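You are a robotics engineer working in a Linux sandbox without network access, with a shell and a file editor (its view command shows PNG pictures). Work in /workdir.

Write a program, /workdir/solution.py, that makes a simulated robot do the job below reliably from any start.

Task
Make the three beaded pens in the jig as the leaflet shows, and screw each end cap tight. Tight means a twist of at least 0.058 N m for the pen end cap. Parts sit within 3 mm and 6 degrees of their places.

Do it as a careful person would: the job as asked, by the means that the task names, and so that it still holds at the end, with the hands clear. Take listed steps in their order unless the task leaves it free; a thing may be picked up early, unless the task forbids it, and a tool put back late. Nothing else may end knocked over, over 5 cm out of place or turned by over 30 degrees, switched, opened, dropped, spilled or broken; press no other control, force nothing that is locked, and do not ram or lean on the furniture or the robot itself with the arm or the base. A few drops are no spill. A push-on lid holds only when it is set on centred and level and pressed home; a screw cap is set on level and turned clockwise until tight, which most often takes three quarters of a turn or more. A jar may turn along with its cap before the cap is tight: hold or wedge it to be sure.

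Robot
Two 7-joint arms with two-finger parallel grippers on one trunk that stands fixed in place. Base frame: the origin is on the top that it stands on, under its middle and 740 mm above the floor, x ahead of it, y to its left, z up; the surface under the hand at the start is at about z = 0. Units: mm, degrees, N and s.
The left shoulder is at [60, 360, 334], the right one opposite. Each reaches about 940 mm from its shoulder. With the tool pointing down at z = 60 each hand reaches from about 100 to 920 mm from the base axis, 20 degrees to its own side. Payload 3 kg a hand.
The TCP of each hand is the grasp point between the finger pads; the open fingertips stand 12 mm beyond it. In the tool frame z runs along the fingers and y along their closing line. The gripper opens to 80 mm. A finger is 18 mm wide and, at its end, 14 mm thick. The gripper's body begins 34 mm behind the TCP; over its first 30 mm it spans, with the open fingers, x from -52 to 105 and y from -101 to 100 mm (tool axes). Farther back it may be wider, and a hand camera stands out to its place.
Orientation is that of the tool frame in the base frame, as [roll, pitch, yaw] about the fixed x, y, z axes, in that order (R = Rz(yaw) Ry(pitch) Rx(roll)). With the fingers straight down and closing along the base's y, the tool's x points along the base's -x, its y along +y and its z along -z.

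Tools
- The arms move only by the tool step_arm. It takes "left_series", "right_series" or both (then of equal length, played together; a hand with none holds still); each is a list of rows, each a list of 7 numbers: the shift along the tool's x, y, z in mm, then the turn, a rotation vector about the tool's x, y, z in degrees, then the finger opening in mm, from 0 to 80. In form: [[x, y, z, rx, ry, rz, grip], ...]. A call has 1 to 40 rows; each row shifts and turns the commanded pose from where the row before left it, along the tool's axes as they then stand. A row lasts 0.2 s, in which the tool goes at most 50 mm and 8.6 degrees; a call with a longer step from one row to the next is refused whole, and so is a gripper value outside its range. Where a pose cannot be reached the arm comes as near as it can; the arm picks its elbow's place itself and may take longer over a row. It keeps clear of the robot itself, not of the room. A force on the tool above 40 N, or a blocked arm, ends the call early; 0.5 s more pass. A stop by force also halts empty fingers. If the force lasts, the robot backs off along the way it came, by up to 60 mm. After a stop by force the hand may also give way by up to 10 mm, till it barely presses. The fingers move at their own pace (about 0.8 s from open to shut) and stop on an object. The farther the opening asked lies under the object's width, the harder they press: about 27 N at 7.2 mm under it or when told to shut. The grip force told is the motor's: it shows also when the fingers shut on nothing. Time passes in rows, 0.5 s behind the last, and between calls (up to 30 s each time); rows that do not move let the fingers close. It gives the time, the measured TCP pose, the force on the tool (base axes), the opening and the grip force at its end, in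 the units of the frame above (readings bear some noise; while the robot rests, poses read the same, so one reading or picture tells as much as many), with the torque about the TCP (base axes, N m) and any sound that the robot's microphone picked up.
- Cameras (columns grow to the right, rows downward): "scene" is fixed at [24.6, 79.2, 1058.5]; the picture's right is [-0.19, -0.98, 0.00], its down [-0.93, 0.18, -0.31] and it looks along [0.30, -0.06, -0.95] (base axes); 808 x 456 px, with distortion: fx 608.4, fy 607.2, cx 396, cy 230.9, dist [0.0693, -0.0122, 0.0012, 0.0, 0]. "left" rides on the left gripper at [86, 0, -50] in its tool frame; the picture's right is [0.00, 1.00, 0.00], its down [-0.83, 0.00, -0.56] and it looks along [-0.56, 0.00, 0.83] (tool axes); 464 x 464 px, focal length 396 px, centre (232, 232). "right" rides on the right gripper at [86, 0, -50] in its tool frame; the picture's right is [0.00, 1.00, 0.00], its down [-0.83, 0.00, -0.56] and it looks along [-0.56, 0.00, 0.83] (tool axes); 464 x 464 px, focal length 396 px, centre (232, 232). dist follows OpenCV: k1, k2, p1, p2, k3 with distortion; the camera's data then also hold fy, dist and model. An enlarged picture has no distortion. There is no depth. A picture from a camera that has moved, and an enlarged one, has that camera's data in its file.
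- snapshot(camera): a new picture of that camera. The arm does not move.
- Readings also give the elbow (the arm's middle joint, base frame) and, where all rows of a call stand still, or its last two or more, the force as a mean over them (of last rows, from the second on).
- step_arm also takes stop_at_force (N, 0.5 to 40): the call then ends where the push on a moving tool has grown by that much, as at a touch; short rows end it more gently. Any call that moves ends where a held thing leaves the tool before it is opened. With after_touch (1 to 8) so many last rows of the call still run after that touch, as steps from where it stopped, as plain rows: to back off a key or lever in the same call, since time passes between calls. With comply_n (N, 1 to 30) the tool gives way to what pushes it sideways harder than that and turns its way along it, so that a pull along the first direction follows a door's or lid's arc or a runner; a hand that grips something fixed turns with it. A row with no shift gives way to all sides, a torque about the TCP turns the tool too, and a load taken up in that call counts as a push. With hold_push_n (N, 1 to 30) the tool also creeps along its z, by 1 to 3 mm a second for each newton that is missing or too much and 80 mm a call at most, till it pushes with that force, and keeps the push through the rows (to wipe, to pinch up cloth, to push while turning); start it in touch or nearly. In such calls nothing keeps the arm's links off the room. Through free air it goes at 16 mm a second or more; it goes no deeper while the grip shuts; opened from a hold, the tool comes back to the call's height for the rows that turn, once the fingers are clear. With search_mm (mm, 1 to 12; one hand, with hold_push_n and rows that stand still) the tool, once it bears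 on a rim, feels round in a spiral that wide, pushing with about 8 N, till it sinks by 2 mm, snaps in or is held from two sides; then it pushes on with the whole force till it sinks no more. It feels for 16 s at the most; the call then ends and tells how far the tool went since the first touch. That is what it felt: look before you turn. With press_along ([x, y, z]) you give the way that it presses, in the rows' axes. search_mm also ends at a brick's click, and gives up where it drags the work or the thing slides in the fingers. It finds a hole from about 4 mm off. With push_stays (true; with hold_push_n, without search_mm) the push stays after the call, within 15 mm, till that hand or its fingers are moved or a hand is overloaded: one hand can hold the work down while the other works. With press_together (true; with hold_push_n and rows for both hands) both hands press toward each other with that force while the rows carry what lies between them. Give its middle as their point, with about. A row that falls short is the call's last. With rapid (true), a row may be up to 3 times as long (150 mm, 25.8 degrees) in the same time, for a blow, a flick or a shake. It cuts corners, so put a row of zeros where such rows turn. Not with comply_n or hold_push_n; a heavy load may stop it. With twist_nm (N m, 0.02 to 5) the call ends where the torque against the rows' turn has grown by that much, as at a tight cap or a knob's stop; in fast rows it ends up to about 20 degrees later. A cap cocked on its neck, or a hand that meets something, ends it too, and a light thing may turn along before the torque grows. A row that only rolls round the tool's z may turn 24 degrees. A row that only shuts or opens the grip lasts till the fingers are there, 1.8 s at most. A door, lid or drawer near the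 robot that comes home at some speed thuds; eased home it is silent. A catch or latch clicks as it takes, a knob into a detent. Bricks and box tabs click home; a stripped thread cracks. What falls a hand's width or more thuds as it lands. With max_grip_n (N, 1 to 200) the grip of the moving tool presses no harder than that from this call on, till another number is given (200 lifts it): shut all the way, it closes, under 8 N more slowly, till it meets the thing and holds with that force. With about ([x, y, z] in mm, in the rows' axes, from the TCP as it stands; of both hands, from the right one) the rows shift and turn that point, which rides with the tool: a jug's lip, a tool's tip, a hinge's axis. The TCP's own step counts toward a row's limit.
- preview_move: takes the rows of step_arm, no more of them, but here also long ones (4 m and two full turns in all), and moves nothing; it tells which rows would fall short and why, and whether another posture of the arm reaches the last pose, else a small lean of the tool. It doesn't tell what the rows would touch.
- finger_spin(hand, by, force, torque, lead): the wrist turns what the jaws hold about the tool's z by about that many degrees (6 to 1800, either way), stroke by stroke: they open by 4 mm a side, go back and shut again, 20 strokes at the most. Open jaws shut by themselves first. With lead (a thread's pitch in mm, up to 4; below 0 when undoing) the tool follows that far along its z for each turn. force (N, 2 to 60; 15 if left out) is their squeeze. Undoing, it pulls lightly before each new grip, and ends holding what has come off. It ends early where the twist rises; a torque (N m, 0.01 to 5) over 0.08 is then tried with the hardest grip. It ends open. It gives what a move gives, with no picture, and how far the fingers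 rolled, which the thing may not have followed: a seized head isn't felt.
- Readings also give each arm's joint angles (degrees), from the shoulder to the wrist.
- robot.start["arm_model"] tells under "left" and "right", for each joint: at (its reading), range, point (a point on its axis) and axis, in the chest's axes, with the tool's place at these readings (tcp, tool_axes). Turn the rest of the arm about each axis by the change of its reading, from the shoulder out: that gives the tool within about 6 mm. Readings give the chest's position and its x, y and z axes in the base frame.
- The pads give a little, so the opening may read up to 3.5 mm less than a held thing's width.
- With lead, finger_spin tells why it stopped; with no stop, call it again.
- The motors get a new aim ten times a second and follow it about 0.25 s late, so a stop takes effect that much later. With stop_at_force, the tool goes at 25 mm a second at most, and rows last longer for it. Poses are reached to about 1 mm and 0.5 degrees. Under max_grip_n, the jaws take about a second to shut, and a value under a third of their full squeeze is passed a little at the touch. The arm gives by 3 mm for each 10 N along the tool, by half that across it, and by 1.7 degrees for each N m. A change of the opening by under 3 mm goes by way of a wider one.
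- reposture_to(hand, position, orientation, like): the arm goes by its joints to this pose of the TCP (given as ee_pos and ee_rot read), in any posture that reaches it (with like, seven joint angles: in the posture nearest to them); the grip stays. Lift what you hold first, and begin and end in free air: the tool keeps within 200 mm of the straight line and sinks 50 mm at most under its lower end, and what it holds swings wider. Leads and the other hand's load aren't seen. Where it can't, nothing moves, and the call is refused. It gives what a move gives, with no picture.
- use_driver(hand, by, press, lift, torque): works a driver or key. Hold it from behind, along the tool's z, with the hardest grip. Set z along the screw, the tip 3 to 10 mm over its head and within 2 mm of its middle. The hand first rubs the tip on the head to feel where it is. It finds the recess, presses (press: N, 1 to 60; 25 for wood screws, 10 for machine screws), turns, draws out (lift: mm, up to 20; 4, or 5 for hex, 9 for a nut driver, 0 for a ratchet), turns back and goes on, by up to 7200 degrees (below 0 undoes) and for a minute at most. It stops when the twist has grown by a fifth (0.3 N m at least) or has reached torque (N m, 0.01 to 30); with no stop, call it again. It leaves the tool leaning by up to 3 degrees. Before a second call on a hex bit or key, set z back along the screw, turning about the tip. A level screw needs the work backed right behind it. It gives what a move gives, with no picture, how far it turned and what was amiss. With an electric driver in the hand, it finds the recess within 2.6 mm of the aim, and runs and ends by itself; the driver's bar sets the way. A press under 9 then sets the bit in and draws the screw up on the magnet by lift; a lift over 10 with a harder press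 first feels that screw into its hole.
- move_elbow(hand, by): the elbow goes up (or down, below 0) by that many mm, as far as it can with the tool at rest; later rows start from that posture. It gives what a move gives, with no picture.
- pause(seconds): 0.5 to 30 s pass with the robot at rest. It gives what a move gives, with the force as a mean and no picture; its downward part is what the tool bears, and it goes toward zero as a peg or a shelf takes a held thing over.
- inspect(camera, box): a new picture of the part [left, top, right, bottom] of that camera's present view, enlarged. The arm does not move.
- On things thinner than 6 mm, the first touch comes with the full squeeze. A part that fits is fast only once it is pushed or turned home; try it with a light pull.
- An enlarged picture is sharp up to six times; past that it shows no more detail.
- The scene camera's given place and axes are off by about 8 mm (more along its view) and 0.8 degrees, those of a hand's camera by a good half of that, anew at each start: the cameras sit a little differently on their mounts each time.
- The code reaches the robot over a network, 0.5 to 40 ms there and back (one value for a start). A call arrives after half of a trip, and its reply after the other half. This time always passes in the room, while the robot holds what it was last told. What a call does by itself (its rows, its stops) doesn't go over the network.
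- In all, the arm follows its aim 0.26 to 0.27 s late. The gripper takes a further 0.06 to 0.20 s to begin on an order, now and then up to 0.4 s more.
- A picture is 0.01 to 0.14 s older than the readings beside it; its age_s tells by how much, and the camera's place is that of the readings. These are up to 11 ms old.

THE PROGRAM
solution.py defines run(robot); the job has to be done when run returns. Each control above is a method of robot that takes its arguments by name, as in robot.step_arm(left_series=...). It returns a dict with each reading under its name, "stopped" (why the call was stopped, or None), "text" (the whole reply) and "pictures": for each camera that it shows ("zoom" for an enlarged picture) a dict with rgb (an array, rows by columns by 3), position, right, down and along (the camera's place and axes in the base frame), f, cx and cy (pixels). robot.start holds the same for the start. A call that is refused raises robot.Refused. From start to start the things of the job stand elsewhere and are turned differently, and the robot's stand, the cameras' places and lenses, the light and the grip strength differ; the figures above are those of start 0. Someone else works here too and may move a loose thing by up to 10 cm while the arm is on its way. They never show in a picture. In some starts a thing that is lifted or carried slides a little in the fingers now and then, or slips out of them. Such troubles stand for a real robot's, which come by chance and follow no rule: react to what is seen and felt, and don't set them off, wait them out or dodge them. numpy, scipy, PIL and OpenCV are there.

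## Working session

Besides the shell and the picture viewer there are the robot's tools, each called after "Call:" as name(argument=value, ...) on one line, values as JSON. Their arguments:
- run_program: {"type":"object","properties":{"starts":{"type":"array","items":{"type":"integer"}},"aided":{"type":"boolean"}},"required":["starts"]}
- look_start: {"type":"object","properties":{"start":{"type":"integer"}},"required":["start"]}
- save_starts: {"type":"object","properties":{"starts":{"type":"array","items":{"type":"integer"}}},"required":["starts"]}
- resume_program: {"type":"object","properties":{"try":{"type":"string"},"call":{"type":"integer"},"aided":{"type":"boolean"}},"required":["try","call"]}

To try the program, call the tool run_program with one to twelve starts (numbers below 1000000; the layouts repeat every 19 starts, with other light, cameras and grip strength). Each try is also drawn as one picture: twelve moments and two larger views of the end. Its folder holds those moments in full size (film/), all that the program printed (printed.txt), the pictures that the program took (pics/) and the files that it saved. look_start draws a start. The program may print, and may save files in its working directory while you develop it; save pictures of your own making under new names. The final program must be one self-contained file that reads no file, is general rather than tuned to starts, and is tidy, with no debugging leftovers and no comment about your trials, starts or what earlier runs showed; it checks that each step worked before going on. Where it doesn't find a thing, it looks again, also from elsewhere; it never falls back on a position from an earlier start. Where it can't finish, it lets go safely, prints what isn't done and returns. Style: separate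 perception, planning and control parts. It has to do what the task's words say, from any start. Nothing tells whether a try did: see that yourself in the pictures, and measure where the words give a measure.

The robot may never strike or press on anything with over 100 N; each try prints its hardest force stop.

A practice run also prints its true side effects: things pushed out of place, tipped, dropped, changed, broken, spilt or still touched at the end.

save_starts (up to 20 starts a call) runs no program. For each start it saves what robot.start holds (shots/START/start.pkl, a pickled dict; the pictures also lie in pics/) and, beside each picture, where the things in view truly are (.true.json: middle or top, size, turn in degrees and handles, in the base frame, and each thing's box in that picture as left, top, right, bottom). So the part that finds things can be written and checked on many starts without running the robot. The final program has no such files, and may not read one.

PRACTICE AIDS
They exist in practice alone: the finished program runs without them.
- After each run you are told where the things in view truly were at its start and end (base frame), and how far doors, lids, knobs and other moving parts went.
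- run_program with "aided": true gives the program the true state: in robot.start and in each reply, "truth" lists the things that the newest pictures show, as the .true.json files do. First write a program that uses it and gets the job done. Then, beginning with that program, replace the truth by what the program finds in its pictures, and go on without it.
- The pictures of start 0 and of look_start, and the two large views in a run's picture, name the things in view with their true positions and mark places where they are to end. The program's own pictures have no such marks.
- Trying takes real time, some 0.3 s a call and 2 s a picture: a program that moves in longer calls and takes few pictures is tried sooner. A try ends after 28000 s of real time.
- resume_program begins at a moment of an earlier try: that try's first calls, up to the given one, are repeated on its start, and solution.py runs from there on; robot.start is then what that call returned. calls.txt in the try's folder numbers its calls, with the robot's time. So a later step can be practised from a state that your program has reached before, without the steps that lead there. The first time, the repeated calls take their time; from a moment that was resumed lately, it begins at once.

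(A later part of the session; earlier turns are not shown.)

```bash
cd /workdir && wc -l src/*.py && cat src/a_head.py src/c_plan.py
```

```text
   111 src/a_head.py
   142 src/b1_camera.py
   223 src/b2_fit.py
   169 src/b3_shapes.py
   274 src/b4_scene.py
   289 src/b5_survey.py
   394 src/c_plan.py
   207 src/d_arm.py
   284 src/e_cell.py
   362 src/f_job.py
  2455 total
"""Makes three beaded pens in their jig and screws their end caps tight.

Units are mm, degrees, N and s; places are given in the robot's base frame.
The file has four parts: perception, planning, control and the job itself.
"""
from dataclasses import dataclass, field, replace
from heapq import merge
from itertools import islice, product

import cv2
import numpy as np
from scipy import fft, ndimage, optimize
from scipy.spatial.transform import Rotation

UP = np.array([0.0, 0.0, 1.0])
CAMERA_AT = np.array([86.0, 0.0, -50.0])            # hand camera, tool frame; its axes are right, down, along
CAMERA_AXES = np.array([[0.0, -0.8269, -0.5623], [1.0, 0.0, 0.0], [0.0, -0.5623, 0.8269]])
CAMERA_DOWN_TILT = 34.0                             # the tool's tilt that makes it look straight down


class Setback(Exception):
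    """A step did not work; it can be tried again."""


class Dropped(Setback):
    """The part that was held is no longer in the fingers."""


def unit(v):
    v = np.asarray(v, float)
    return v / np.sqrt((v * v).sum(-1, keepdims=True) + 1e-24)


def cross(a, b):
    a, b = np.asarray(a), np.asarray(b)
    return a[..., [1, 2, 0]] * b[..., [2, 0, 1]] - a[..., [2, 0, 1]] * b[..., [1, 2, 0]]


def wrap(angle, period=360.0):
    return (angle + period / 2) % period - period / 2


def heading(yaw):
    angle = np.radians(yaw)
    return np.stack([np.cos(angle), np.sin(angle), 0.0 * angle], -1)


def bearing(v):
    return float(np.degrees(np.arctan2(v[1], v[0])))


def turn(rotvec):
    return Rotation.from_rotvec(rotvec, degrees=True).as_matrix()


def rotvec_of(matrix):
    return Rotation.from_matrix(matrix).as_rotvec(degrees=True)


def angle_between(a, b):
    return float(np.degrees(np.arccos(np.clip(unit(a) @ unit(b), -1.0, 1.0))))


def turn_onto(a, b):
    """The least turn that takes one direction to another."""
    return turn(angle_between(a, b) * unit(cross(a, b)))


def tool_axes(yaw, tilt):
    """Tool frame with a level closing line. At tilt 0 the fingers point down and the
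    camera looks toward the yaw; a positive tilt raises the camera."""
    ahead, across = heading(yaw), heading(np.add(yaw, 90))
    c, s = np.cos(np.radians(tilt))[..., None], np.sin(np.radians(tilt))[..., None]
    return np.stack([s * UP - c * ahead, across, -c * UP - s * ahead], -1)


@dataclass(frozen=True)
class Pose:
    """A tool pose. The yaw is not wrapped, so that it also tells the way round."""
    p: np.ndarray
    yaw: float
    tilt: float = 0.0

    @property
    def R(self):
        return tool_axes(self.yaw, self.tilt)

    def shifted(self, shift):
        return replace(self, p=self.p + shift)

    def raised(self, dz):
        return self.shifted(dz * UP)

    def at_height(self, z):
        return self.raised(z - self.p[2])

    def toward(self, other, share):
        return Pose(self.p + share * (other.p - self.p), self.yaw + share * (other.yaw - self.yaw),
                    self.tilt + share * (other.tilt - self.tilt))

    def near(self, other):
        return np.linalg.norm(self.p - other.p) < 30 and abs(self.yaw - other.yaw) < 12 and abs(self.tilt - other.tilt) < 4

    @staticmethod
    def putting(point, place, yaw, tilt):
        """The pose that puts a point of the tool frame at a place."""
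        return Pose(place - tool_axes(yaw, tilt) @ point, yaw, tilt)

    @staticmethod
    def looking_at(place, yaw, tilt, distance):
        return Pose.putting(CAMERA_AT + distance * CAMERA_AXES[:, 2], np.asarray(place, float), yaw, tilt)


# ======================================================================================
# Planning: the arm's reach and the hand's bulk
# ======================================================================================

class Kinematics:
    """An arm's joints, to tell which poses it can take."""
    FOLDED, APART = 222.0, 265.0        # how near the wrist may come to its own shoulder, and to the other upper arm

    def __init__(self, model, chest_p, chest_R):
        self.zero, self.limits = np.array(model["at"]), np.array(model["range"]) + [3.0, -3.0]
        self.points, self.axes = chest_p + np.array(model["point"]) @ chest_R.T, unit(model["axis"]) @ chest_R.T
        self.tcp, self.tool = chest_p + chest_R @ model["tcp"], chest_R @ np.transpose(model["tool_axes"])
        self.shoulder, self.sense = self.points[0], np.sign(self.axes[0, 2])
        wrist = (self.tcp - self.points[4]) @ self.tool
        self.hand_length, self.wrist_offset = wrist[2], np.hypot(*wrist[:2])
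        self.other_arm = self.shoulder * [1, -1, 1] + 115 * UP

    def azimuth(self, place):
        return bearing(place - self.shoulder)

    def radius(self, place):
        return float(np.linalg.norm((place - self.shoulder)[:2]))

    def span(self, pose):
        """The least distance from the shoulder that a pose leaves the wrist."""
        along = pose.R[:, 2]
        reach = pose.p - self.hand_length * along - self.shoulder
        return np.hypot(reach @ along, np.linalg.norm(cross(reach, along)) - self.wrist_offset)

    def crowding(self, pose):
        """By how much a pose brings the wrist too near its own shoulder, and the other arm."""
        apart = pose.p - self.hand_length * pose.R[:, 2] - self.other_arm
        return self.FOLDED - self.span(pose), self.APART - np.linalg.norm([*apart[:2], min(apart[2], 0.0)])

    def eased(self, pose):
        """The pose, moved away from the shoulders as far as the wrist needs."""
        for _ in range(12):
            own, other = np.maximum(self.crowding(pose), 0.0)
            if own + other < 0.5:
                break
            pose = pose.shifted(own * heading(self.azimuth(pose.p)) + other * heading(bearing(pose.p - self.other_arm)))
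        return pose

    def middle_yaw(self, place):
        """The yaw at a place from which the wrist can turn equally far both ways."""
        return self.azimuth(place) - self.sense * self.limits[6].mean()

    def yaws(self, place, yaws):
        """Each way round by which the wrist can have these yaws at a place."""
        middle, half = self.middle_yaw(place), np.ptp(self.limits[6]) / 2 - 8.0
        return [yaw + lap for yaw in yaws for lap in (-360, 0, 360) if abs(yaw + lap - middle) <= half]

    def upright(self, pose):
        """Joint angles, with the elbow up, that come roughly to a pose."""
        azimuth = self.azimuth(pose.p)
        return [self.sense * azimuth, -10.0, 0.0, 130.0, 0.0, 55.0, self.sense * (azimuth - pose.yaw)]

    def forward(self, angles):
        R, shift, points, axes = np.tile(np.eye(3), (len(angles), 1, 1)), 0.0, [], []
        for point, axis, angle in zip(self.points, self.axes, (angles - self.zero).T):
            points.append(R @ point + shift)
            axes.append(R @ axis)
            R = R @ turn(np.outer(angle, axis))
            shift = points[-1] - R @ point
        return R @ self.tcp + shift, R @ self.tool, np.stack(points, 1), np.stack(axes, 1)

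    def solve(self, poses):
        """For each pose: whether it is in reach, the joint angles and the joints' places."""
        p, R = np.array([pose.p for pose in poses]), tool_axes(*np.transpose([(pose.yaw, pose.tilt) for pose in poses]))
        angles = np.array([self.upright(pose) for pose in poses])
        for _ in range(30):
            tcp, tool, points, axes = self.forward(angles)
            miss = np.hstack([p - tcp, 200 * np.radians(rotvec_of(R @ tool.transpose(0, 2, 1)))])
            reached = np.linalg.norm(miss, axis=1) < 2.0
            if reached.all():
                break
            slopes = np.concatenate([cross(axes, tcp[:, None] - points), 200 * axes], 2)
            for _ in range(2):
                step = np.degrees(slopes @ np.linalg.solve(slopes.transpose(0, 2, 1) @ slopes + 150 * np.eye(6), miss[..., None]))[..., 0]
                slopes = slopes * ~np.where(step > 0, angles >= self.limits[:, 1], angles <= self.limits[:, 0])[..., None]
            angles = np.clip(angles + step / np.maximum(np.abs(step).max(1, keepdims=True) / 20, 1), *self.limits.T)
        return reached, angles, points


def balls_in(low, high, radius, step, margin=0.0):
    """Balls (x, y, z, radius) that line a box."""
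    low, high = np.add(low, radius), np.subtract(high, radius)
    ticks = [np.linspace(a, b, 1 + int(np.ceil(max(b - a, 0) / step))) for a, b in zip(low, high)]
    centres = np.array(list(product(*ticks)))
    centres = centres[(np.isclose(centres, low) | np.isclose(centres, high)).any(1)]
    return np.column_stack([centres, np.full(len(centres), radius + margin)])


FINGER = np.vstack([balls_in([-9, 0, -5], [9, 14.4, 12], 0.0, 3.8), balls_in([-10, 4, -15], [10, 21, -3], 3.0, 6.0, 1.0),
                    balls_in([-11, 10, -34], [11, 26, -14], 3.0, 6.0, 1.0)])
HAND = np.vstack([balls_in([-19, -101, -150], [19, 101, -34], 10.0, 15.0, 4.0), balls_in([-52, -11, -80], [-28, 11, -44], 8.0, 9.0, 4.0),
                  [[x, 0, z, radius] for x, z, radius in ((90, -65, 22), (66, -76, 13), (52, -83, 13), (38, -90, 13))],
                  [[*centre, 15.0] for z in (-117, -140) for centre in circle(34, z, 12)[:-1]], [[0, 0, -165, 50], [0, 0, -210, 55]]])


def balls_of(part):
    """Balls that cover a part."""
    along = np.arange(min(part.kind.radius - part.kind.length / 2, 0.0), part.kind.length / 2 - part.kind.radius + 4, 8.0)
    return np.column_stack([part.p + along[:, None] * part.axis, np.full(len(along), part.kind.radius + 1)])


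def clearances(scene, poses, openings, but=None, load=None, joints=None):
    """For each pose how far the hand keeps from the table and its slabs, and from all else."""
    p, R = np.array([pose.p for pose in poses]), tool_axes(*np.transpose([(pose.yaw, pose.tilt) for pose in poses]))
    spread = np.broadcast_to(openings, len(poses))[:, None, None] * R[:, None, :, 1] / 2
    groups = [(FINGER, spread), (FINGER * [1, -1, 1, 1], -spread), (HAND, 0.0)] + ([(balls_of(load), 0.0)] if load else [])
    groups = [((p[:, None] + shift + balls[:, :3] @ R.transpose(0, 2, 1)).astype(np.float32), balls[:, 3]) for balls, shift in groups]
    if joints is not None:
        forearm = joints[:, 4:5] + np.linspace(0, 1, 7)[:, None] * (joints[:, 3:4] - joints[:, 4:5])
        groups.append((forearm, np.full(7, 62.0)))
    slabs, others, floor, rest = scene.slabs(), scene.obstacles(but), np.inf, np.inf
    for centres, radii in groups:
        horizon = radii.max() + 25.0
        floor = np.minimum(floor, (np.minimum(distance_to(slabs, centres, horizon), centres[..., 2]) - radii).min(1))
        rest = np.minimum(rest, (distance_to(others, centres, horizon) - radii).min(1))
    return floor, rest


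# ======================================================================================
# Planning: choosing poses and ways
# ======================================================================================

FINGER_PLAY = 6.0                                   # how much wider than a part the fingers are opened
TILTS = (0, 12, -12, 24, -24, -32, 35, 45, 50)      # at which the hand can work on the table
COARSE, FINE = (15.0, TILTS), (5.0, range(-32, 51, 4))                  # the step of the yaws, and the tilts, to try


@dataclass
class Option:
    cost: float
    pose: Pose
    opening: float
    load: Part = None           # the part as it lies in the tool frame
    direct: bool = True         # whether, so held, it can go straight onto its pen
    arm: object = None

    @property
    def width(self):
        return self.opening - FINGER_PLAY


def cheapest(options, surcharge, batch=48):
    """Yields the options in the order of their cost plus a surcharge that is dear to work out."""
    options, ready = sorted((option for option in options if np.isfinite(option.cost)), key=lambda option: option.cost), []
    while options or ready:
        if options and (not ready or options[0].cost < ready[0].cost):
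            some, options = options[:batch], options[batch:]
            ready += [replace(option, cost=option.cost + extra) for option, extra in zip(some, surcharge(some)) if np.isfinite(extra)]
            ready.sort(key=lambda option: option.cost)
        else:
            yield ready.pop(0)


def distinct(options, most):
    """Yields options, so many at the most, that differ clearly from those before them."""
    given = []
    for option in options:
        if not any(option.pose.near(other) for other in given):
            given.append(option.pose)
            yield option
            if len(given) == most:
                return


def workable(scene, kinematics, options, least, ample, but=None, load=None, least_floor=0.8):
    """Yields the options that are in reach and keep the least clearance; ample clearance counts in their favour."""
    def surcharge(some):
        poses = [option.pose for option in some]
        reached, _, joints = kinematics.solve(poses)
        floor, rest = clearances(scene, poses, [option.opening for option in some], but, load, joints)
        return np.where(reached & (floor > least_floor) & (rest > least), 4 * np.clip((ample - rest) / (ample - least), 0, 1) ** 2, np.inf)

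    return cheapest(options, surcharge)


def strain(kinematics, pose, lift=0.0):
    """How awkward a pose, from which the hand has to rise straight, is for the arm."""
    crowding = max(*kinematics.crowding(pose), *kinematics.crowding(pose.raised(lift)))
    twist, stretch = pose.yaw - kinematics.middle_yaw(pose.p), kinematics.span(pose) - 600
    return np.inf if crowding > 0 else max(crowding + 20, 0) / 20 + max(stretch, 0) / 40 + (twist / 130) ** 4


def viewpoints(scene, kinematics, place, depths, yaw, opening, load, eyes, but=None, lean=0, along=None):
    """Poses with the fingers pointing at a place, near a yaw and a lean, that see it from elsewhere
    than the eyes given, and if so asked from along a line."""
    screens, options = scene.screens(but), []
    aside = 70.0 if load and load.kind is BARREL and load.p[0] > 10 else 0.0        # to see past a barrel that lies before the camera
    for (rank, depth), tilt, way in product(enumerate(depths), (0, -20, 20, 40, -35, 55), kinematics.yaws(place, yaw + np.arange(-180, 180, 20))):
        pose = Pose.putting([0, aside, depth], place, way, tilt)
        eye = pose.p + pose.R @ CAMERA_AT
        apart = min([angle_between(eye - place, other - place) for other in eyes], default=90.0)
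        cost = rank + abs(tilt - lean) / 15 + abs(way - yaw) / 80 + (max(38 - apart, 0) / 9) ** 2 + strain(kinematics, pose)
        options.append(Option(cost if along is None else cost / 4 - 15 * abs(unit(eye - place) @ along), pose, opening))
    return (option for option in workable(scene, kinematics, options, 8.0, 14.0, load=load)
            if in_sight(screens, option.pose.p + option.pose.R @ CAMERA_AT, place, skip=20.0))


def overviews(scene, kinematics, place, height, yaw, opening, load):
    """Poses that look down on a place."""
    poses = [Pose.looking_at(place, way, tilt, height) for tilt in (CAMERA_DOWN_TILT, 20, 5, 48) for way in kinematics.yaws(place, range(-180, 180, 20))]
    options = [Option(abs(pose.yaw - yaw) / 80 + abs(pose.tilt - CAMERA_DOWN_TILT) / 8 + strain(kinematics, pose), pose, opening) for pose in poses]
    return workable(scene, kinematics, options, 15.0, 24.0, load=load)


def closings(part, step):
    """Yaws to grip a part at, each with the turn that the pads then give it and how far it stays askew."""
    kind, grid = part.kind, np.arange(-180.0, 180.0, step)
    if kind.flats:
        lines = [sign * part.R @ heading(flat) for flat in kind.flats for sign in (1, -1)]
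        lines = [line for line in lines if abs(line[2]) < 0.55]
        return [(bearing(line) - 90, turn_onto(line, unit(line * [1, 1, 0])), 0.1 * angle_between(line, line * [1, 1, 0])) for line in lines]
    found = []
    for yaw in np.append(grid, wrap(bearing(part.axis) + np.array([0, 180]))):
        line = heading(yaw + 90)
        askew = abs(angle_between(part.axis, line) - 90)
        squared = turn_onto(part.axis, part.axis - (part.axis @ line) * line)
        found += [(yaw, np.eye(3), askew)] if kind is ROUND or askew > 85 else [(yaw, squared, 0.3 * askew)] if askew < 16 else []
    return found


def upright_tilts(load):
    """The tool's tilts at which the part that it holds stands upright."""
    tilts = [np.degrees(np.arctan2(sign * load.axis[0], -sign * load.axis[2])) for sign in ((1, -1) if load.kind.reversible else (1,))]
    return sorted((float(tilt) for tilt in tilts if abs(tilt) < 100), key=abs)


def clear_height(part):
    """How far a part is lifted to be clear of its peg or holder."""
    return 45.0 if part.kind is BARREL else 25.0


def grip_places(part):
    """Where a part can be gripped, each with its surface there: a barrel by its rod, or by its body if it has fallen."""
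    points = part.kind.shape.points
    if part.kind is not BARREL:
        return [(part.p, points)]
    return [(part.p + along * part.axis, points[np.abs(points[:, 2] - along) < 30] if along < 0 else circle(1.5, along))
            for along in ((41.0,) if part.sunk else (41.0, 58.0, 24.0, -5.0, -40.0))]


def holds(scene, kind, place, tilt):
    """Where in the tool frame a part's place can lie when it is gripped at a tilt, and how much worse than the best that is."""
    c, s, found = np.cos(np.radians(tilt)), np.sin(np.radians(tilt)), []
    levels = {scene.level(place + shift) for shift in circle(22.0, 0.0, 8) if scene.level(place + shift) > scene.level(place)}
    for level, aside in product({scene.level(place), *levels}, (0, 3, -3)):
        x = float(np.clip(aside - tilt / 7, -6, 6))
        z = max(3.0, (12 * c + 9 * abs(s) + 1.7 + level - place[2] + x * s) / c)
        shallow = max(z - (10.0 if kind is DAISY else 7.0), 0.0)
        if shallow < (3.5 if kind is BARREL else 7.5):
            found.append((np.array([x, 0.0, z]), abs(aside) / 2.5 + z / 20 + min(shallow ** 2 / 2, 1.5 * shallow)))
    return found


def fouls_hand(load):
    """Whether a held part would touch the hand's body."""
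    balls = balls_of(load)
    return (np.linalg.norm(balls[:, None, :3] - HAND[:, :3], axis=2) < HAND[:, 3] + 2.0).any()


def grasps(scene, kinematics, part, yaw_step, tilts):
    """Ways to grip a part, the best first."""
    options, kind = [], part.kind
    for rank, (place, surface) in enumerate(grip_places(part)):
        places = [(tilt, *hold) for tilt in tilts for hold in holds(scene, kind, place, tilt)]
        for yaw, squaring, askew in closings(part, yaw_step):
            squared = replace(part, p=place + squaring @ (part.p - place), R=squaring @ part.R, sunk=0.0)
            width = 2 * np.abs(surface @ squared.R.T @ heading(yaw + 90)).max()
            for way, (tilt, point, poor) in product(kinematics.yaws(place, [yaw]), places):
                pose = Pose.putting(point, place, way, tilt)
                cost = rank / 2 + abs(tilt) / 20 + poor + strain(kinematics, pose, clear_height(part)) + (kind is DAISY and width > 15) / 2
                load = squared.seen_from(pose.p, pose.R)
                if np.isfinite(cost) and not (kind is BARREL and fouls_hand(load)):
                    upright = [abs(tilt) for tilt in upright_tilts(load) if askew < 6 and poor < 4.5 and (kind is not CAP or abs(tilt) < 20)]
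                    if upright:
                        options.append(Option(cost + askew / 2 + upright[0] / 25 + 2 * (kind is CAP and upright[0] > 5), pose, width + FINGER_PLAY, load))
                    if not part.sunk:
                        options.append(Option(cost + 9 + min(askew, 8) / 2 + least_unrest(load) / 8, pose, width + FINGER_PLAY, load, direct=False))
    return workable(scene, kinematics, options, 0.8, 5.0, but=part)


def least_unrest(load):
    """How far from resting a held part can be set down."""
    rises = tool_axes(np.zeros(len(TILTS)), np.array(TILTS))[:, 2] @ load.axis
    if load.kind is BARREL:
        return float(np.degrees(np.arcsin(min(np.abs(rises).min(), 1.0))))
    return float(np.degrees(np.arccos(min((np.abs(rises) if load.kind.reversible else rises).max(), 1.0))))


def free_spots(scene, kinematics, near):
    """Places on the bare table with room all round, in easy reach."""
    spots = Plan(15.0, (200, -480), (470, 480)).points(1.0).reshape(-1, 3)
    room = np.minimum(distance_to(scene.obstacles() + scene.slabs(), spots, 50.0), distance_to(scene.screens(), spots + 45 * UP, 130.0) / 2.6)
    radius = np.linalg.norm((spots - kinematics.shoulder)[:, :2], axis=1)
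    on_table = spots[:, 1].clip(scene.barrel_board.p[1] - 100, scene.peg_board.p[1] + 120) == spots[:, 1]
    cost = (50 - room) / 5 + np.maximum(np.abs(radius - 480) - 110, 0) / 15 + np.linalg.norm(spots - near, axis=1) / 400
    order = [i for i in np.argsort(cost) if room[i] > 20 and on_table[i]]
    return [(spots[i] * [1, 1, 0], cost[i]) for i in order[:40:5]]


def shut_in(scene, arms, parts):
    """Those of the parts that none of the arms could grip once the pens stand."""
    barrels = [Part(BARREL, scene.socket(pen) * [1, 1, 0] + (PLATE_TOP + BARREL_HALF) * UP, np.eye(3), None, sunk=1.0) for pen in scene.pens]
    later = replace(scene, parts=[part for part in scene.parts if part.kind is not BARREL],
                    pens=[replace(pen, stack=[BARREL, ROUND, DAISY, ROUND, CAP], barrel=barrel) for pen, barrel in zip(scene.pens, barrels)])
    return [part for part in parts if not any(any(grasps(later, kinematics, part, *COARSE)) for kinematics in arms)]


def set_downs(scene, kinematics, load, opening, near):
    """Ways to put a held part on the table, as nearly at rest as may be."""
    options = []
    tilts = [*TILTS, *(tilt for tilt in upright_tilts(load) if -33 < tilt < 50)]
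    for (spot, cost), tilt in product(free_spots(scene, kinematics, near), tilts):
        placed = load.carried(np.zeros(3), tool_axes(0.0, tilt))
        fingertips = -(12 * np.cos(np.radians(tilt)) + 9 * abs(np.sin(np.radians(tilt))))
        lowest = placed.p[2] + (load.kind.shape.points @ placed.R[2]).min()
        height = max(0.2 - lowest, 1.2 - fingertips)
        for way in kinematics.yaws(spot, range(-180, 180, 30)):
            pose = Pose.putting(load.p, spot, way, tilt).at_height(height)
            options.append(Option(cost + placed.unrest / 4 + abs(tilt) / 60 + (height + lowest) / 4 + strain(kinematics, pose, 30), pose, opening, load))
    return workable(scene, kinematics, options, 4.0, 15.0, **(dict(load=load, least_floor=-3.0) if load.kind is BARREL else {}))


def placings(scene, kinematics, load, opening, pen, near_yaw):
    """Ways to let go of a held part on its pen, or of a barrel in its socket."""
    kind, options = load.kind, []
    if kind is BARREL:
        places, wanted = [scene.socket(pen) + (PLATE_TOP - SOCKET_TOP + BARREL_HALF) * UP], bearing(scene.jig.R[:, 1])
    else:
        rises = [max(pen.seat(kind) + 2, BARREL_HALF - depth) for depth in (28, 21, 14, 8)]
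        places, wanted = [pen.barrel.p + rise * pen.barrel.axis for rise in rises], bearing(scene.jig.R[:, 0])
    for (rank, place), tilt in product(enumerate(places), upright_tilts(load)):
        tilt = 0.0 if abs(tilt) < (5.0 if kind is CAP else 1.5) else tilt
        own = bearing(tool_axes(0.0, tilt) @ load.R[:, 0])
        yaws = wanted - own + np.arange(0, 360, kind.period) if kind.period else np.arange(0, 360, 15.0)
        for way in kinematics.yaws(place, wrap(yaws)):
            pose = Pose.putting(load.p, place, way, tilt)
            options.append(Option(rank / 2 + abs(tilt) / 25 + abs(way - near_yaw) / 200 + (kind is CAP and way < kinematics.middle_yaw(place) - 30) * 3 + strain(kinematics, pose, 50), pose, opening, load))
    return workable(scene, kinematics, options, 0.8, 4.0)


def entering(load, pose, mouth):
    """The pose, turned like the one given, that puts a held part's lower end at a mouth."""
    return Pose.putting(min(load.ends, key=lambda end: pose.R[2] @ end), mouth, pose.yaw, pose.tilt)


def sweep(kinematics, start, goal):
    """Poses from one to another, swinging round the shoulder."""
    (r0, a0), (r1, a1) = ((kinematics.radius(pose.p), kinematics.azimuth(pose.p)) for pose in (start, goal))
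    count = 1 + int(max(np.linalg.norm(goal.p - start.p) / 35, np.hypot(goal.yaw - start.yaw, goal.tilt - start.tilt) / 14))
    poses = [(start.toward(goal, share), share) for share in np.linspace(0, 1, count + 1)]
    return [replace(pose, p=kinematics.shoulder + (r0 + share * (r1 - r0)) * heading(a0 + share * (a1 - a0))).at_height(pose.p[2]) for pose, share in poses]


def routes(scene, kinematics, start, goal, opening, load):
    """Yields ways, each in legs: up, round the shoulder and down; the lowest first."""
    def shaft(pose, height):
        return [kinematics.eased(pose.at_height(z)) for z in np.linspace(pose.p[2], height, 2 + int((height - pose.p[2]) / 20))[1:]]

    def free(poses, least):
        return not poses or np.min(clearances(scene, poses, opening, load=load)) > least

    azimuth = (kinematics.azimuth(start.p) + kinematics.azimuth(goal.p)) / 2
    between = Pose(kinematics.shoulder + 450 * heading(azimuth), (start.yaw + goal.yaw) / 2)
    least = np.clip(np.linalg.norm((goal.p - start.p)[:2]) / 4 + abs(goal.yaw - start.yaw) / 4, 3.0, 18.0)
    for detour in ([], [between]):
        found = 0
        for height in max(start.p[2], goal.p[2]) + np.array([0, 25, 50, 80, 115, 150, 200, 260, 330]):
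            up, down = shaft(start, height), shaft(goal, height)
            stops = [up[-1], *(stop.at_height(height) for stop in detour), down[-1]]
            way = [kinematics.eased(pose) for a, b in zip(stops, stops[1:]) for pose in sweep(kinematics, a, b)[1:]]
            slanted = [pose for end, leg in ((start, up), (goal, down)) for pose in leg if np.linalg.norm((pose.p - end.p)[:2]) > 2]
            if found < 2 and height < 520 and free([up[-1], *way], least) and free(slanted, 3.0):
                found += 1
                if kinematics.solve(way)[0].all():
                    yield [up, way, [*down[-2::-1], goal]]


def carrying_routes(scene, kinematics, start, goal, opening, load):
    """Yields ways like routes, but first those that keep a load low over the table for as long as there is room."""
    height = max(start.p[2], 65.0)
    if load and goal.p[2] > height + 40:
        low = [kinematics.eased(pose) for pose in sweep(kinematics, start.at_height(height), goal.at_height(height))]
        free = (np.minimum(*clearances(scene, low, opening, load=load)) > 22) & kinematics.solve(low)[0]
        low = low[:max(np.append(free, False).argmin() - 1, 0)]
        if len(low) > 2:
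            yield from ([low[:1], low[1:], *legs] for legs in routes(scene, kinematics, low[-1], goal, opening, load))
    yield from routes(scene, kinematics, start, goal, opening, load)
```

```bash
cd /workdir && cat src/d_arm.py src/e_cell.py
```

```text
# ======================================================================================
# Control
# ======================================================================================

class Arm:
    """One arm: keeps its commanded pose, turns paths into rows and takes its pictures."""
    ROW_MM, ROW_DEG, ROLL_DEG, CALL_ROWS = 42.0, 8.0, 16.0, 40

    def __init__(self, robot, name, readings):
        self.robot, self.name, self.readings, self.side = robot, name, readings, 1.0 if name == "left" else -1.0
        self.kinematics = Kinematics(readings["arm_model"][name], np.array(readings["chest position"]), np.transpose(readings["chest axes"]))
        self.camera, self.focal, self.drifts = Camera(), readings["pictures"][name]["f"], []
        self.opening, self.gripped_width = min(80.0, self.read("grip_width")), 0.0
        self.load = self.gripped = None     # the part in the fingers, as it lies now and as it was gripped (tool frame)
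        self.note_drift(readings["pictures"][name])
        self.resync()

    def read(self, what):
        return self.readings[f"{self.name}_{what}"]

    def call(self, control, **arguments):
        try:
            reply = getattr(self.robot, control)(**arguments)
        except self.robot.Refused as refusal:
            raise Setback(f"the robot refused: {refusal}") from None
        self.readings.update({key: value for key, value in reply.items() if key.startswith(("left_", "right_"))})
        return reply

    @property
    def offset(self):
        """From the arm's readings to the common frame."""
        return np.median(self.drifts[-25:], 0) + self.camera.arm_offset

    @property
    def p(self):
        return self.read("ee_pos") + self.offset

    @property
    def R(self):
        return Rotation.from_euler("xyz", self.read("ee_rot"), degrees=True).as_matrix()

    @property
    def pose(self):
        R, about = self.R, self.kinematics.azimuth(self.p) - self.kinematics.sense * self.read("joint angles")[6]
        return Pose(self.p, about + wrap(bearing(R[:, 1]) - 90 - about), float(np.degrees(np.arctan2(R[2, 0], -R[2, 2]))))

    @property
    def aim(self):
        return self.commanded.shifted(self.offset)

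    @property
    def width(self):
        return self.read("grip_width")

    def resync(self):
        self.commanded, self.commanded_R = self.pose.shifted(-self.offset), self.R

    def rows(self, poses, opening):
        p, R, rows = self.aim.p, self.commanded_R, []
        for pose in poses:
            rows.append([*map(float, R.T @ (pose.p - p)), *map(float, rotvec_of(R.T @ pose.R)), float(opening)])
            p, R = pose.p, pose.R
        return rows

    def steps_along(self, path, row_mm):
        """Poses one row apart along the path, easing in at its start and out at its end."""
        def rows_between(a, b):
            rolling = np.linalg.norm(b.p - a.p) < 1e-6 and a.tilt == b.tilt == 0
            return max(np.linalg.norm(b.p - a.p) / row_mm, np.hypot(b.yaw - a.yaw, b.tilt - a.tilt) / (self.ROLL_DEG if rolling else self.ROW_DEG), 1e-6)

        marks = np.cumsum([0.0] + [rows_between(a, b) for a, b in zip(path, path[1:])])
        done, speed, poses = 0.0, 0.25, []
        while done < marks[-1] - 1e-4:
            left = marks[-1] - done
            speed = min(1.0, 2 * speed, left if left * row_mm < 4 else 0.6 * left)
            done += speed
            i = min(int(np.searchsorted(marks, done)), len(path) - 1) - 1
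            poses.append(path[i].toward(path[i + 1], (done - marks[i]) / (marks[i + 1] - marks[i])))
        return poses

    def play(self, poses, opening=None, **options):
        """Goes through the poses, a row each. Returns whether the last was reached."""
        self.opening = self.opening if opening is None else opening
        for first in range(0, len(poses), self.CALL_ROWS):
            part = poses[first:first + self.CALL_ROWS]
            reply = self.call("step_arm", **{f"{self.name}_series": self.rows(part, self.opening)}, **options)
            stopped = reply["stopped"] or any("out of reach" in key for key in reply)
            if stopped:
                self.resync()
            else:
                self.commanded, self.commanded_R = part[-1].shifted(-self.offset), part[-1].R
            if self.load and self.width < max(self.gripped_width - 3.5, 0.8):
                self.load = None
                raise Dropped("it slipped out of the fingers")
            if stopped:
                return False
        return True

    def move(self, *legs, opening=None, row_mm=ROW_MM):
        """Goes along each leg (a list of poses) in turn and comes to rest."""
        poses = [self.aim]
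        for leg in legs:
            poses += self.steps_along([poses[-1], *leg], row_mm)
        if not self.play(poses[1:] + [legs[-1][-1]], opening):
            raise Setback("the arm was stopped on its way")

    def can_follow(self, poses, then):
        poses = [*poses[:-1:1 + len(poses) // (self.CALL_ROWS - 1 - len(then))], poses[-1], *then]
        reply = self.robot.preview_move(**{f"{self.name}_series": self.rows(poses, self.opening)})
        return "fall short" not in reply["text"]

    def rise(self, dz, row_mm=20.0):
        self.move([self.aim.raised(dz)], row_mm=row_mm)

    def settle(self, pose, within=0.3):
        """Brings the tool's reading, not only its aim, to a pose."""
        for _ in range(5):
            miss = pose.p - self.p
            if np.linalg.norm(miss * [1, 1, 0.5]) < within:
                break
            self.play([self.aim.shifted(0.8 * miss)] * 2)

    def feel(self, shift, force, row_mm):
        """Moves gently. Returns whether it got there untouched."""
        count = int(np.ceil(np.linalg.norm(shift) / row_mm))
        return self.play([self.aim.shifted(shift * (i + 1) / count) for i in range(count)], stop_at_force=force)

    def grip(self, force):
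        self.play([self.aim] * 3, 0.0, max_grip_n=force)
        self.gripped_width = self.width

    def release(self, opening):
        self.load = None
        self.play([self.aim] * 2, opening)

    def roll_about(self, point, angle):
        """Turns about the upright through a point of the tool frame; below 0 is clockwise."""
        aim, count = self.aim, int(np.ceil(abs(angle) / 7))
        self.play([Pose.putting(point, aim.p + aim.R @ point, aim.yaw + angle * (i + 1) / count, aim.tilt) for i in range(count)])

    def spin(self, angle, force, torque, lead):
        """Screws down what lies between the fingers. Returns whether the twist rose."""
        reply = self.call("finger_spin", hand=self.name, by=angle, force=force, torque=torque, lead=lead)
        self.resync()
        self.opening = self.width
        return "twist" in (reply["stopped"] or "")

    @property
    def swivelled(self):
        """Whether the elbow has wandered far to a side."""
        return abs(self.read("joint angles")[2]) > 50

    def straighten(self, pose):
        """Takes an untilted pose in free air with the elbow up."""
        self.call("reposture_to", hand=self.name, position=pose.p.tolist(), orientation=[180.0, 0.0, wrap(pose.yaw + 180.0)],
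                  like=self.kinematics.solve([pose])[1][0].tolist())
        self.resync()

    def wrench(self, angle, twist):
        """Turns what it grips clockwise, by that angle at the most. Returns whether it met that twist."""
        rows = [[0.0, 0.0, 0.0, 0.0, 0.0, angle / 10, 0.0]] * 10
        reply = self.call("step_arm", **{f"{self.name}_series": rows}, twist_nm=twist)
        self.resync()
        return any(word in (reply["stopped"] or "") for word in ("twist", "torque"))

    def burden(self):
        """The weight that the hand bears."""
        return -self.call("pause", seconds=0.5)[f"{self.name}_mean force"][2]

    def note_drift(self, picture):
        self.drifts.append(np.subtract(picture["position"], self.read("ee_pos") + self.R @ CAMERA_AT))

    def picture(self, box=None):
        if box is None:
            picture = self.call("snapshot", camera=self.name)["pictures"][self.name]
        else:
            picture = self.call("inspect", camera=self.name, box=[int(side) for side in box])["pictures"]["zoom"]
        self.note_drift(picture)
        return picture

    def view(self):
        return View(self.picture(), self.camera, self.width)

    def fine_views(self):
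        """The whole picture, and the same twice as fine."""
        whole = self.picture()
        half = len(whole["rgb"]) // 2
        quarters = [self.picture([x, y, x + half, y + half]) for y, x in product((0, half), repeat=2)]
        return View(whole, self.camera, self.width), View(stitch(whole, quarters), self.camera, self.width)

    def faces(self, place):
        """Whether a place lies well within the camera's picture."""
        local = (place - self.p - self.R @ CAMERA_AT) @ self.R @ CAMERA_AXES
        return np.abs(local[:2]).max() < 0.5 * local[2]

    def close_view(self, *places, reach):
        """An enlarged view of some places and what lies within reach of them."""
        size, axes = len(self.readings["pictures"][self.name]["rgb"]), self.R @ CAMERA_AXES
        local = (np.array(places) - self.p - self.R @ CAMERA_AT - axes @ self.camera.error[:3]) @ axes @ turn(self.camera.error[3:])
        scales = self.focal / np.maximum(local[:, 2:], 20.0)
        pixels, margins = size / 2 + scales * local[:, :2], scales * reach
        low, high = (pixels - margins).min(0), (pixels + margins).max(0)
        half = int(np.clip((high - low).max() / 2, size / 12, size / 2))
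        middle = np.clip(np.round((low + high) / 2), half, size - half)
        return View(self.picture([*(middle - half), *(middle + half)]), self.camera, self.width)


class Cell:
    """Both arms and what is known of the scene: takes the arms about and has them look."""
    SURVEY = (((260, 500, 0), 55, 34, 400), ((450, 420, 0), -10, 34, 400), ((230, 250, 0), -20, 34, 400),     # place, yaw, tilt
              ((430, 170, 0), 30, 34, 400), ((480, 60, 40), -70, 0, 400), ((250, 30, 0), -70, 34, 400),       # and distance,
              ((480, 0, 40), 0, -15, 380), ((480, 40, 40), 45, 5, 400))                                       # for the left arm
    OUTSKIRTS = ((680, 200, 0), (660, 480, 0), (330, 640, 0), (20, 600, 0), (20, 170, 0))
    CLOSE_UPS = ((330, 0, -110), (150, 25, -30), (50, 0, 55), (150, -20, 115), (50, 0, -70), (260, 0, 70))    # depth, tilt, yaw

    def __init__(self, robot):
        readings = dict(robot.start)
        self.arms = [Arm(robot, name, readings) for name in ("left", "right")]
        feet = [Column(arm.kinematics.shoulder, 400.0, 97.0) for arm in self.arms]
        self.scene = Scene(feet + [Column(np.array([4.0, 0.0]), 400.0, 70.0)])
        self.blanks, self.lost_at = [], None        # where a close look showed nothing, and where a part went missing

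    def go(self, arm, goal, opening, then=()):
        """Takes an arm by a free way to a pose from which it can go on to others. Returns whether there was one."""
        for legs in carrying_routes(self.scene, arm.kinematics, arm.aim, goal, max(opening, arm.width), arm.load):
            if arm.can_follow(sum(legs, []), then):
                arm.move(*legs, opening=opening)
                return True
        return False

    def park(self, arm):
        """Takes an arm out of the other's way and puts its elbow up."""
        rest = Pose(np.array([500.0, 590.0 * arm.side, 450.0]), 10.0 * arm.side)
        if np.linalg.norm(arm.p - rest.p) > 20:
            if not self.go(arm, rest, arm.opening):
                arm.play([arm.kinematics.eased(arm.aim.at_height(z)) for z in np.arange(arm.p[2], max(arm.p[2] + 1, 380.0), 15.0)])
            if arm.swivelled or np.linalg.norm(arm.p - rest.p) > 20:
                arm.straighten(rest)

    def travel(self, arm, goal, opening=None, then=()):
        self.park(self.other(arm))
        return self.go(arm, goal, arm.opening if opening is None else opening, then)

    def other(self, arm):
        return self.arms[arm is self.arms[0]]

    def visit(self, arm, options):
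        """Goes to the first of the options that it can get to."""
        return any(self.travel(arm, option.pose) for option in distinct(options, 12))

    def arms_for(self, place):
        return sorted(self.arms, key=lambda arm: abs(arm.kinematics.radius(place) - 490))

    def look(self, arm, places, depths, count, reach, views=(), but=None, along=None):
        """Close views from several sides, aimed at the first of some places."""
        views = list(views)
        for _ in range(count):
            eyes = [view.eye for view in views]
            if self.visit(arm, viewpoints(self.scene, arm.kinematics, places[0], depths, arm.aim.yaw, arm.width, arm.load, eyes, but, along=along)):
                views.append(arm.close_view(*places, reach=reach))
        return views

    def look_down(self, arm, places):
        return [arm.fine_views()[1] for place in places
                if self.visit(arm, overviews(self.scene, arm.kinematics, place, 400.0, arm.aim.yaw, arm.width, arm.load))]

    def sweep_table(self, shift):
        """Views of the whole table: all of them, and those from straight above once more, finer."""
        views, fine = [], []
        for arm in self.arms:
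            self.park(arm)
        for arm in self.arms:
            for place, yaw, tilt, distance in self.SURVEY:
                pose = Pose.looking_at(np.add(place, shift) * [1, arm.side, 1], yaw * arm.side, tilt, distance)
                if self.travel(arm, pose):
                    whole, *finer = arm.fine_views() if tilt == CAMERA_DOWN_TILT else [arm.view()]
                    views.append(whole)
                    fine += finer
        return views, fine

    def survey(self):
        """Calibrates the cameras and finds the furniture and the parts."""
        scene, views, fine = self.scene, [], []
        for arm in self.arms:
            arm.move([arm.aim.at_height(max(arm.p[2], 400.0))])
        for shift in ((0, 0, 0), (30, -40, 0), (-25, 35, 0)):
            views, fine = (old + new for old, new in zip((views, fine), self.sweep_table(shift)))
            spots = calibrate([arm.camera for arm in self.arms], views)
            for view in fine:
                view.place()
            scene.peg_board, scene.barrel_board, scene.jig = find_flat(FLATS, [view for view in views if view.axes[2, 2] < -0.95])
            scene.leaflet = find_leaflet(spots, [view for view in views if abs(view.eye[1]) < 300])
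            if scene.leaflet and min(fit.support for fit in scene.flats) > 0.35:
                scene.pens = read_labels(scene.jig, fine)
                scene.parts = find_barrels(fine, scene.holes()[:len(HOLDERS_AT)])
                scene.parts += find_small_parts(scene, fine, lambda place: 40 < place[0] < 680, 28)
                return
        raise Setback("the jig, the boards and the leaflet were not all found")

    def sight_sockets(self, arm):
        """Close views of the jig's sockets from all round, each with the socket's place and pixel.
        There are none if the jig is not where it was."""
        scene, sightings = self.scene, []
        sockets = [scene.socket(pen) for pen in scene.pens]
        for depth, tilt, yaw in self.CLOSE_UPS:
            yaw = arm.kinematics.middle_yaw(sockets[1]) + arm.kinematics.sense * yaw
            if self.visit(arm, viewpoints(scene, arm.kinematics, sockets[1], (depth, depth + 60), yaw, arm.width, None, [], lean=tilt)):
                views = [(arm.close_view(place - 10 * UP, reach=32.0), place) for place in filter(arm.faces, sockets)]
                fits = [measure_socket([view], place, scene.jig.R) for view, place in views]
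                if len(fits) > 1 and max(fit.support for fit in fits) < 0.2:
                    return []
                sightings += [(view, place, view.project(fit.p)) for (view, place), fit in zip(views, fits) if fit.support > 0.35]
        return sightings

    def calibrate_near(self, arm):
        """Refines an arm's camera on the jig's sockets."""
        for _ in range(3):
            sightings = self.sight_sockets(arm)
            if len(sightings) >= 8 and calibrate_near(arm.camera, sightings, self.scene.socket(self.scene.pens[1])):
                return
            self.refind(arm, JIG)
        raise Setback("the jig's sockets are not seen")

    def refind(self, arm, model):
        """Looks for a flat thing that may have been moved."""
        old = self.scene.flats[FLATS.index(model)]
        arm.rise(max(0.0, 200.0 - arm.p[2]))
        views = self.look_down(arm, old.p + np.array([[0, 60, 0], [0, -60, 0]]))
        for new in find_flat([model], views) if views else []:
            if new.support > 0.3 and np.linalg.norm(new.p - old.p) < 150:
                self.scene.shift(FLATS.index(model), new)

    def rescan(self, views, kind, colour, most):
        """Adds what these views show beside what is known: barrels or small parts, whichever is missed."""
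        scene = self.scene

        def is_new(place):
            return all(np.linalg.norm((place - other)[:2]) > 9 for other in [part.p for part in scene.parts] + self.blanks)

        if kind is BARREL:
            scene.parts += [part for part in find_barrels(views, scene.holes()) if is_new(part.p) and part.support > 0.3]
            scene.parts += find_fallen(views, colour, [part.p for part in scene.parts + [pen.barrel for pen in scene.pens] if part and part.kind is BARREL])
        else:
            scene.parts += [part for part in find_small_parts(scene, views, is_new, most) if is_new(part.p)]

    def look_round(self, place):
        """Views round a place where a part went missing; what it lay on may have been moved."""
        arm = self.arms_for(place)[0]
        views = self.look_down(arm, place * [1, 1, 0] + np.array([[-30, 60, 0], [50, 0, 0], [-30, -60, 0]]))
        for model, fit in zip(FLATS, self.scene.flats):
            if views and is_gone(model, fit, views):
                self.refind(arm, model)
        return views

    def searches(self, kind, colour):
        """Looks further each time that it is asked: where a part was lost, more closely at what it
        may be taken for, all over the table and along its edges."""
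        for shift in (None, (0, 0, 0), (35, -45, 0), (-35, 45, 0)):
            if shift:
                fine = self.sweep_table(shift)[1]
                self.scene.parts = [part for part in self.scene.parts if part.sure]
                self.rescan(fine, kind, colour, 40)
                self.blanks = []
                yield
            for _ in range(2):
                if self.lost_at is not None:
                    place, self.lost_at = self.lost_at, None
                    self.rescan(self.look_round(place), kind, colour, 10)
                    yield
            for part in self.scene.lookalikes(kind, colour)[:4]:
                self.examine(self.arms_for(part.p)[0], part)
                yield
            for arm in self.arms if shift else ():
                self.rescan(self.look_down(arm, np.add(self.OUTSKIRTS, shift) * [1, arm.side, 1]), kind, colour, 15)
                yield

    def look_at_part(self, arms, part, count, views=(), along=None):
        """Adds so many close views of a loose part, by the first arm that can."""
        if part.sunk:
            places, depths, reach = [part.tip, part.tip - 75 * UP], (45, 90), 14.0
        else:
            places, depths, reach = [part.p, *part.ends][:1 + 2 * (part.kind is BARREL)], (110, 180, 260), 26.0
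        wanted = len(views) + count
        for arm in arms:
            views = self.look(arm, places, depths, wanted - len(views), reach, views, part, along)
        return views

    def examine_barrel(self, arms, part):
        views = self.look_at_part(arms, part, 2 if part.sunk else 3)
        if views and part.sunk:
            foot, _, depth = min(self.scene.holes(), key=lambda hole: np.linalg.norm(hole[0] - part.p))
            seen = measure_barrel(views, foot, bearing(part.R[:, 0]), depth)
            return seen if seen.support > 0.3 else None
        colour = min(BARREL.colours, key=lambda name: colour_misfit(part.hsv, name))
        seen = views and [measure_fallen(views, [(part.p, part.R)]), *find_fallen(views, colour, [])]
        return max((one for one in seen if one.support > 0.3 and np.linalg.norm(one.p - part.p) < 60), key=lambda one: one.support, default=None)

    def examine_small_part(self, arms, part):
        views = self.look_at_part(arms, part, 2)
        seen = views and measure_part(part, views)
        if views and (not seen or seen.lean > 0 or seen.support < 0.55):
            views = self.look_at_part(arms, part, 1, views)
            seen = measure_part(seen or part, views)
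        for _ in range(3 if seen and seen.kind is DAISY else 0):
            seen, clear = find_hole(seen, views)
            if clear:
                break
            views = self.look_at_part(arms, part, 1, views, seen.axis)
        return seen or None

    def examine(self, arm, part):
        """Looks closely at a part and notes what is really there."""
        scene = self.scene
        if arm.swivelled:
            self.park(arm)
        seen = (self.examine_barrel if part.kind is BARREL else self.examine_small_part)((arm, self.other(arm)), part)
        scene.parts = [other for other in scene.parts if other is not part
                       and not (seen and np.linalg.norm((other.p - seen.p)[:2]) < 9)] + ([seen] if seen else [])
        if seen:
            seen.examined = True
        else:
            self.blanks.append(part.p)
            self.lost_at = part.p if part.sure else self.lost_at
        return seen

    def find(self, kind, colour, pen):
        """A loose part of that kind and colour for a pen, looked at closely."""
        searches = self.searches(kind, colour)
        for _ in range(50):
            candidates = self.scene.candidates(kind, colour)
            if candidates:
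                grasp = next(self.grasps(candidates[0], pen), None)
                seen = self.examine(grasp.arm if grasp else self.arms_for(candidates[0].p)[0], candidates[0])
                if seen in self.scene.candidates(kind, colour):
                    return seen
            elif next(searches, True):
                break
        return None

    def grasps(self, part, pen):
        """Both arms' grasps that lead on to the pen, if one is given, or bring the part to a better place; the best first."""
        def of(arm, how):
            leads_on = {}
            far = abs(arm.kinematics.radius(part.p) - 490) / 150 + 0.7 * (arm.p[2] > 400)
            for option in islice(grasps(self.scene, arm.kinematics, part, *how), 300):
                load = option.load
                key = (*np.round(np.divide(upright_tilts(load), 6)), round(abs(load.R[1, 0])), round(load.p @ load.axis / 15))
                if pen and option.direct and key not in leads_on:
                    leads_on[key] = any(placings(self.scene, arm.kinematics, load, option.opening, pen, option.pose.yaw))
                if not option.direct or leads_on.get(key):
                    yield replace(option, cost=option.cost + far, arm=arm)

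        for how in (COARSE, FINE):
            yield from merge(*(of(arm, how) for arm in self.arms), key=lambda option: option.cost)

    def measure_pen(self, arm, pen):
        """Looks at where a pen's rod stands."""
        for _ in range(2):
            foot = self.scene.socket(pen) * [1, 1, 0] + PLATE_TOP * UP
            views = self.look(arm, foot + np.outer([2 * BARREL_HALF, 48], UP), (45, 90), 2, 12.0)
            yaw = bearing((pen.barrel.R @ [1, 0, 0]) if pen.barrel else self.scene.jig.R[:, 1])
            barrel = views and measure_barrel(views, foot, yaw, SOCKET_TOP - PLATE_TOP, pen.beaded)
            if barrel and barrel.support > 0.25:
                pen.barrel = barrel
                return views
            self.refind(arm, JIG)
        raise Setback(f"the {pen.colour} barrel is not seen in its socket")

    def measure_seat(self, arm, pen, kind, below, turns, highest):
        """Looks at how a part sits on a pen, on top of so many others."""
        seat, views = pen.seat(kind, below), []
        place = pen.barrel.p + seat * pen.barrel.axis
        for _ in range(3):
            views = self.look(arm, [place, place + 6 * UP], (75, 110, 150), 1 + (len(turns) > 5), 24.0, views)
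            fit = views and measure_seat(kind, pen.barrel, seat, views, turns, highest)
            if fit and fit.support > (0.25 if kind is DAISY else 0.4):
                return replace(fit, p=fit.p - place)
        return None

    def measure_mouth(self, arm, pen):
        """Looks at where a pen's socket is."""
        for _ in range(2):
            socket = self.scene.socket(pen)
            views = self.look(arm, [socket, socket - 20 * UP], (190, 260), 2, 28.0)
            fit = views and measure_socket(views, socket, self.scene.jig.R)
            if fit and fit.support > 0.35:
                return fit.p
            self.refind(arm, JIG)
        raise Setback(f"the {pen.colour} socket is not seen")
```

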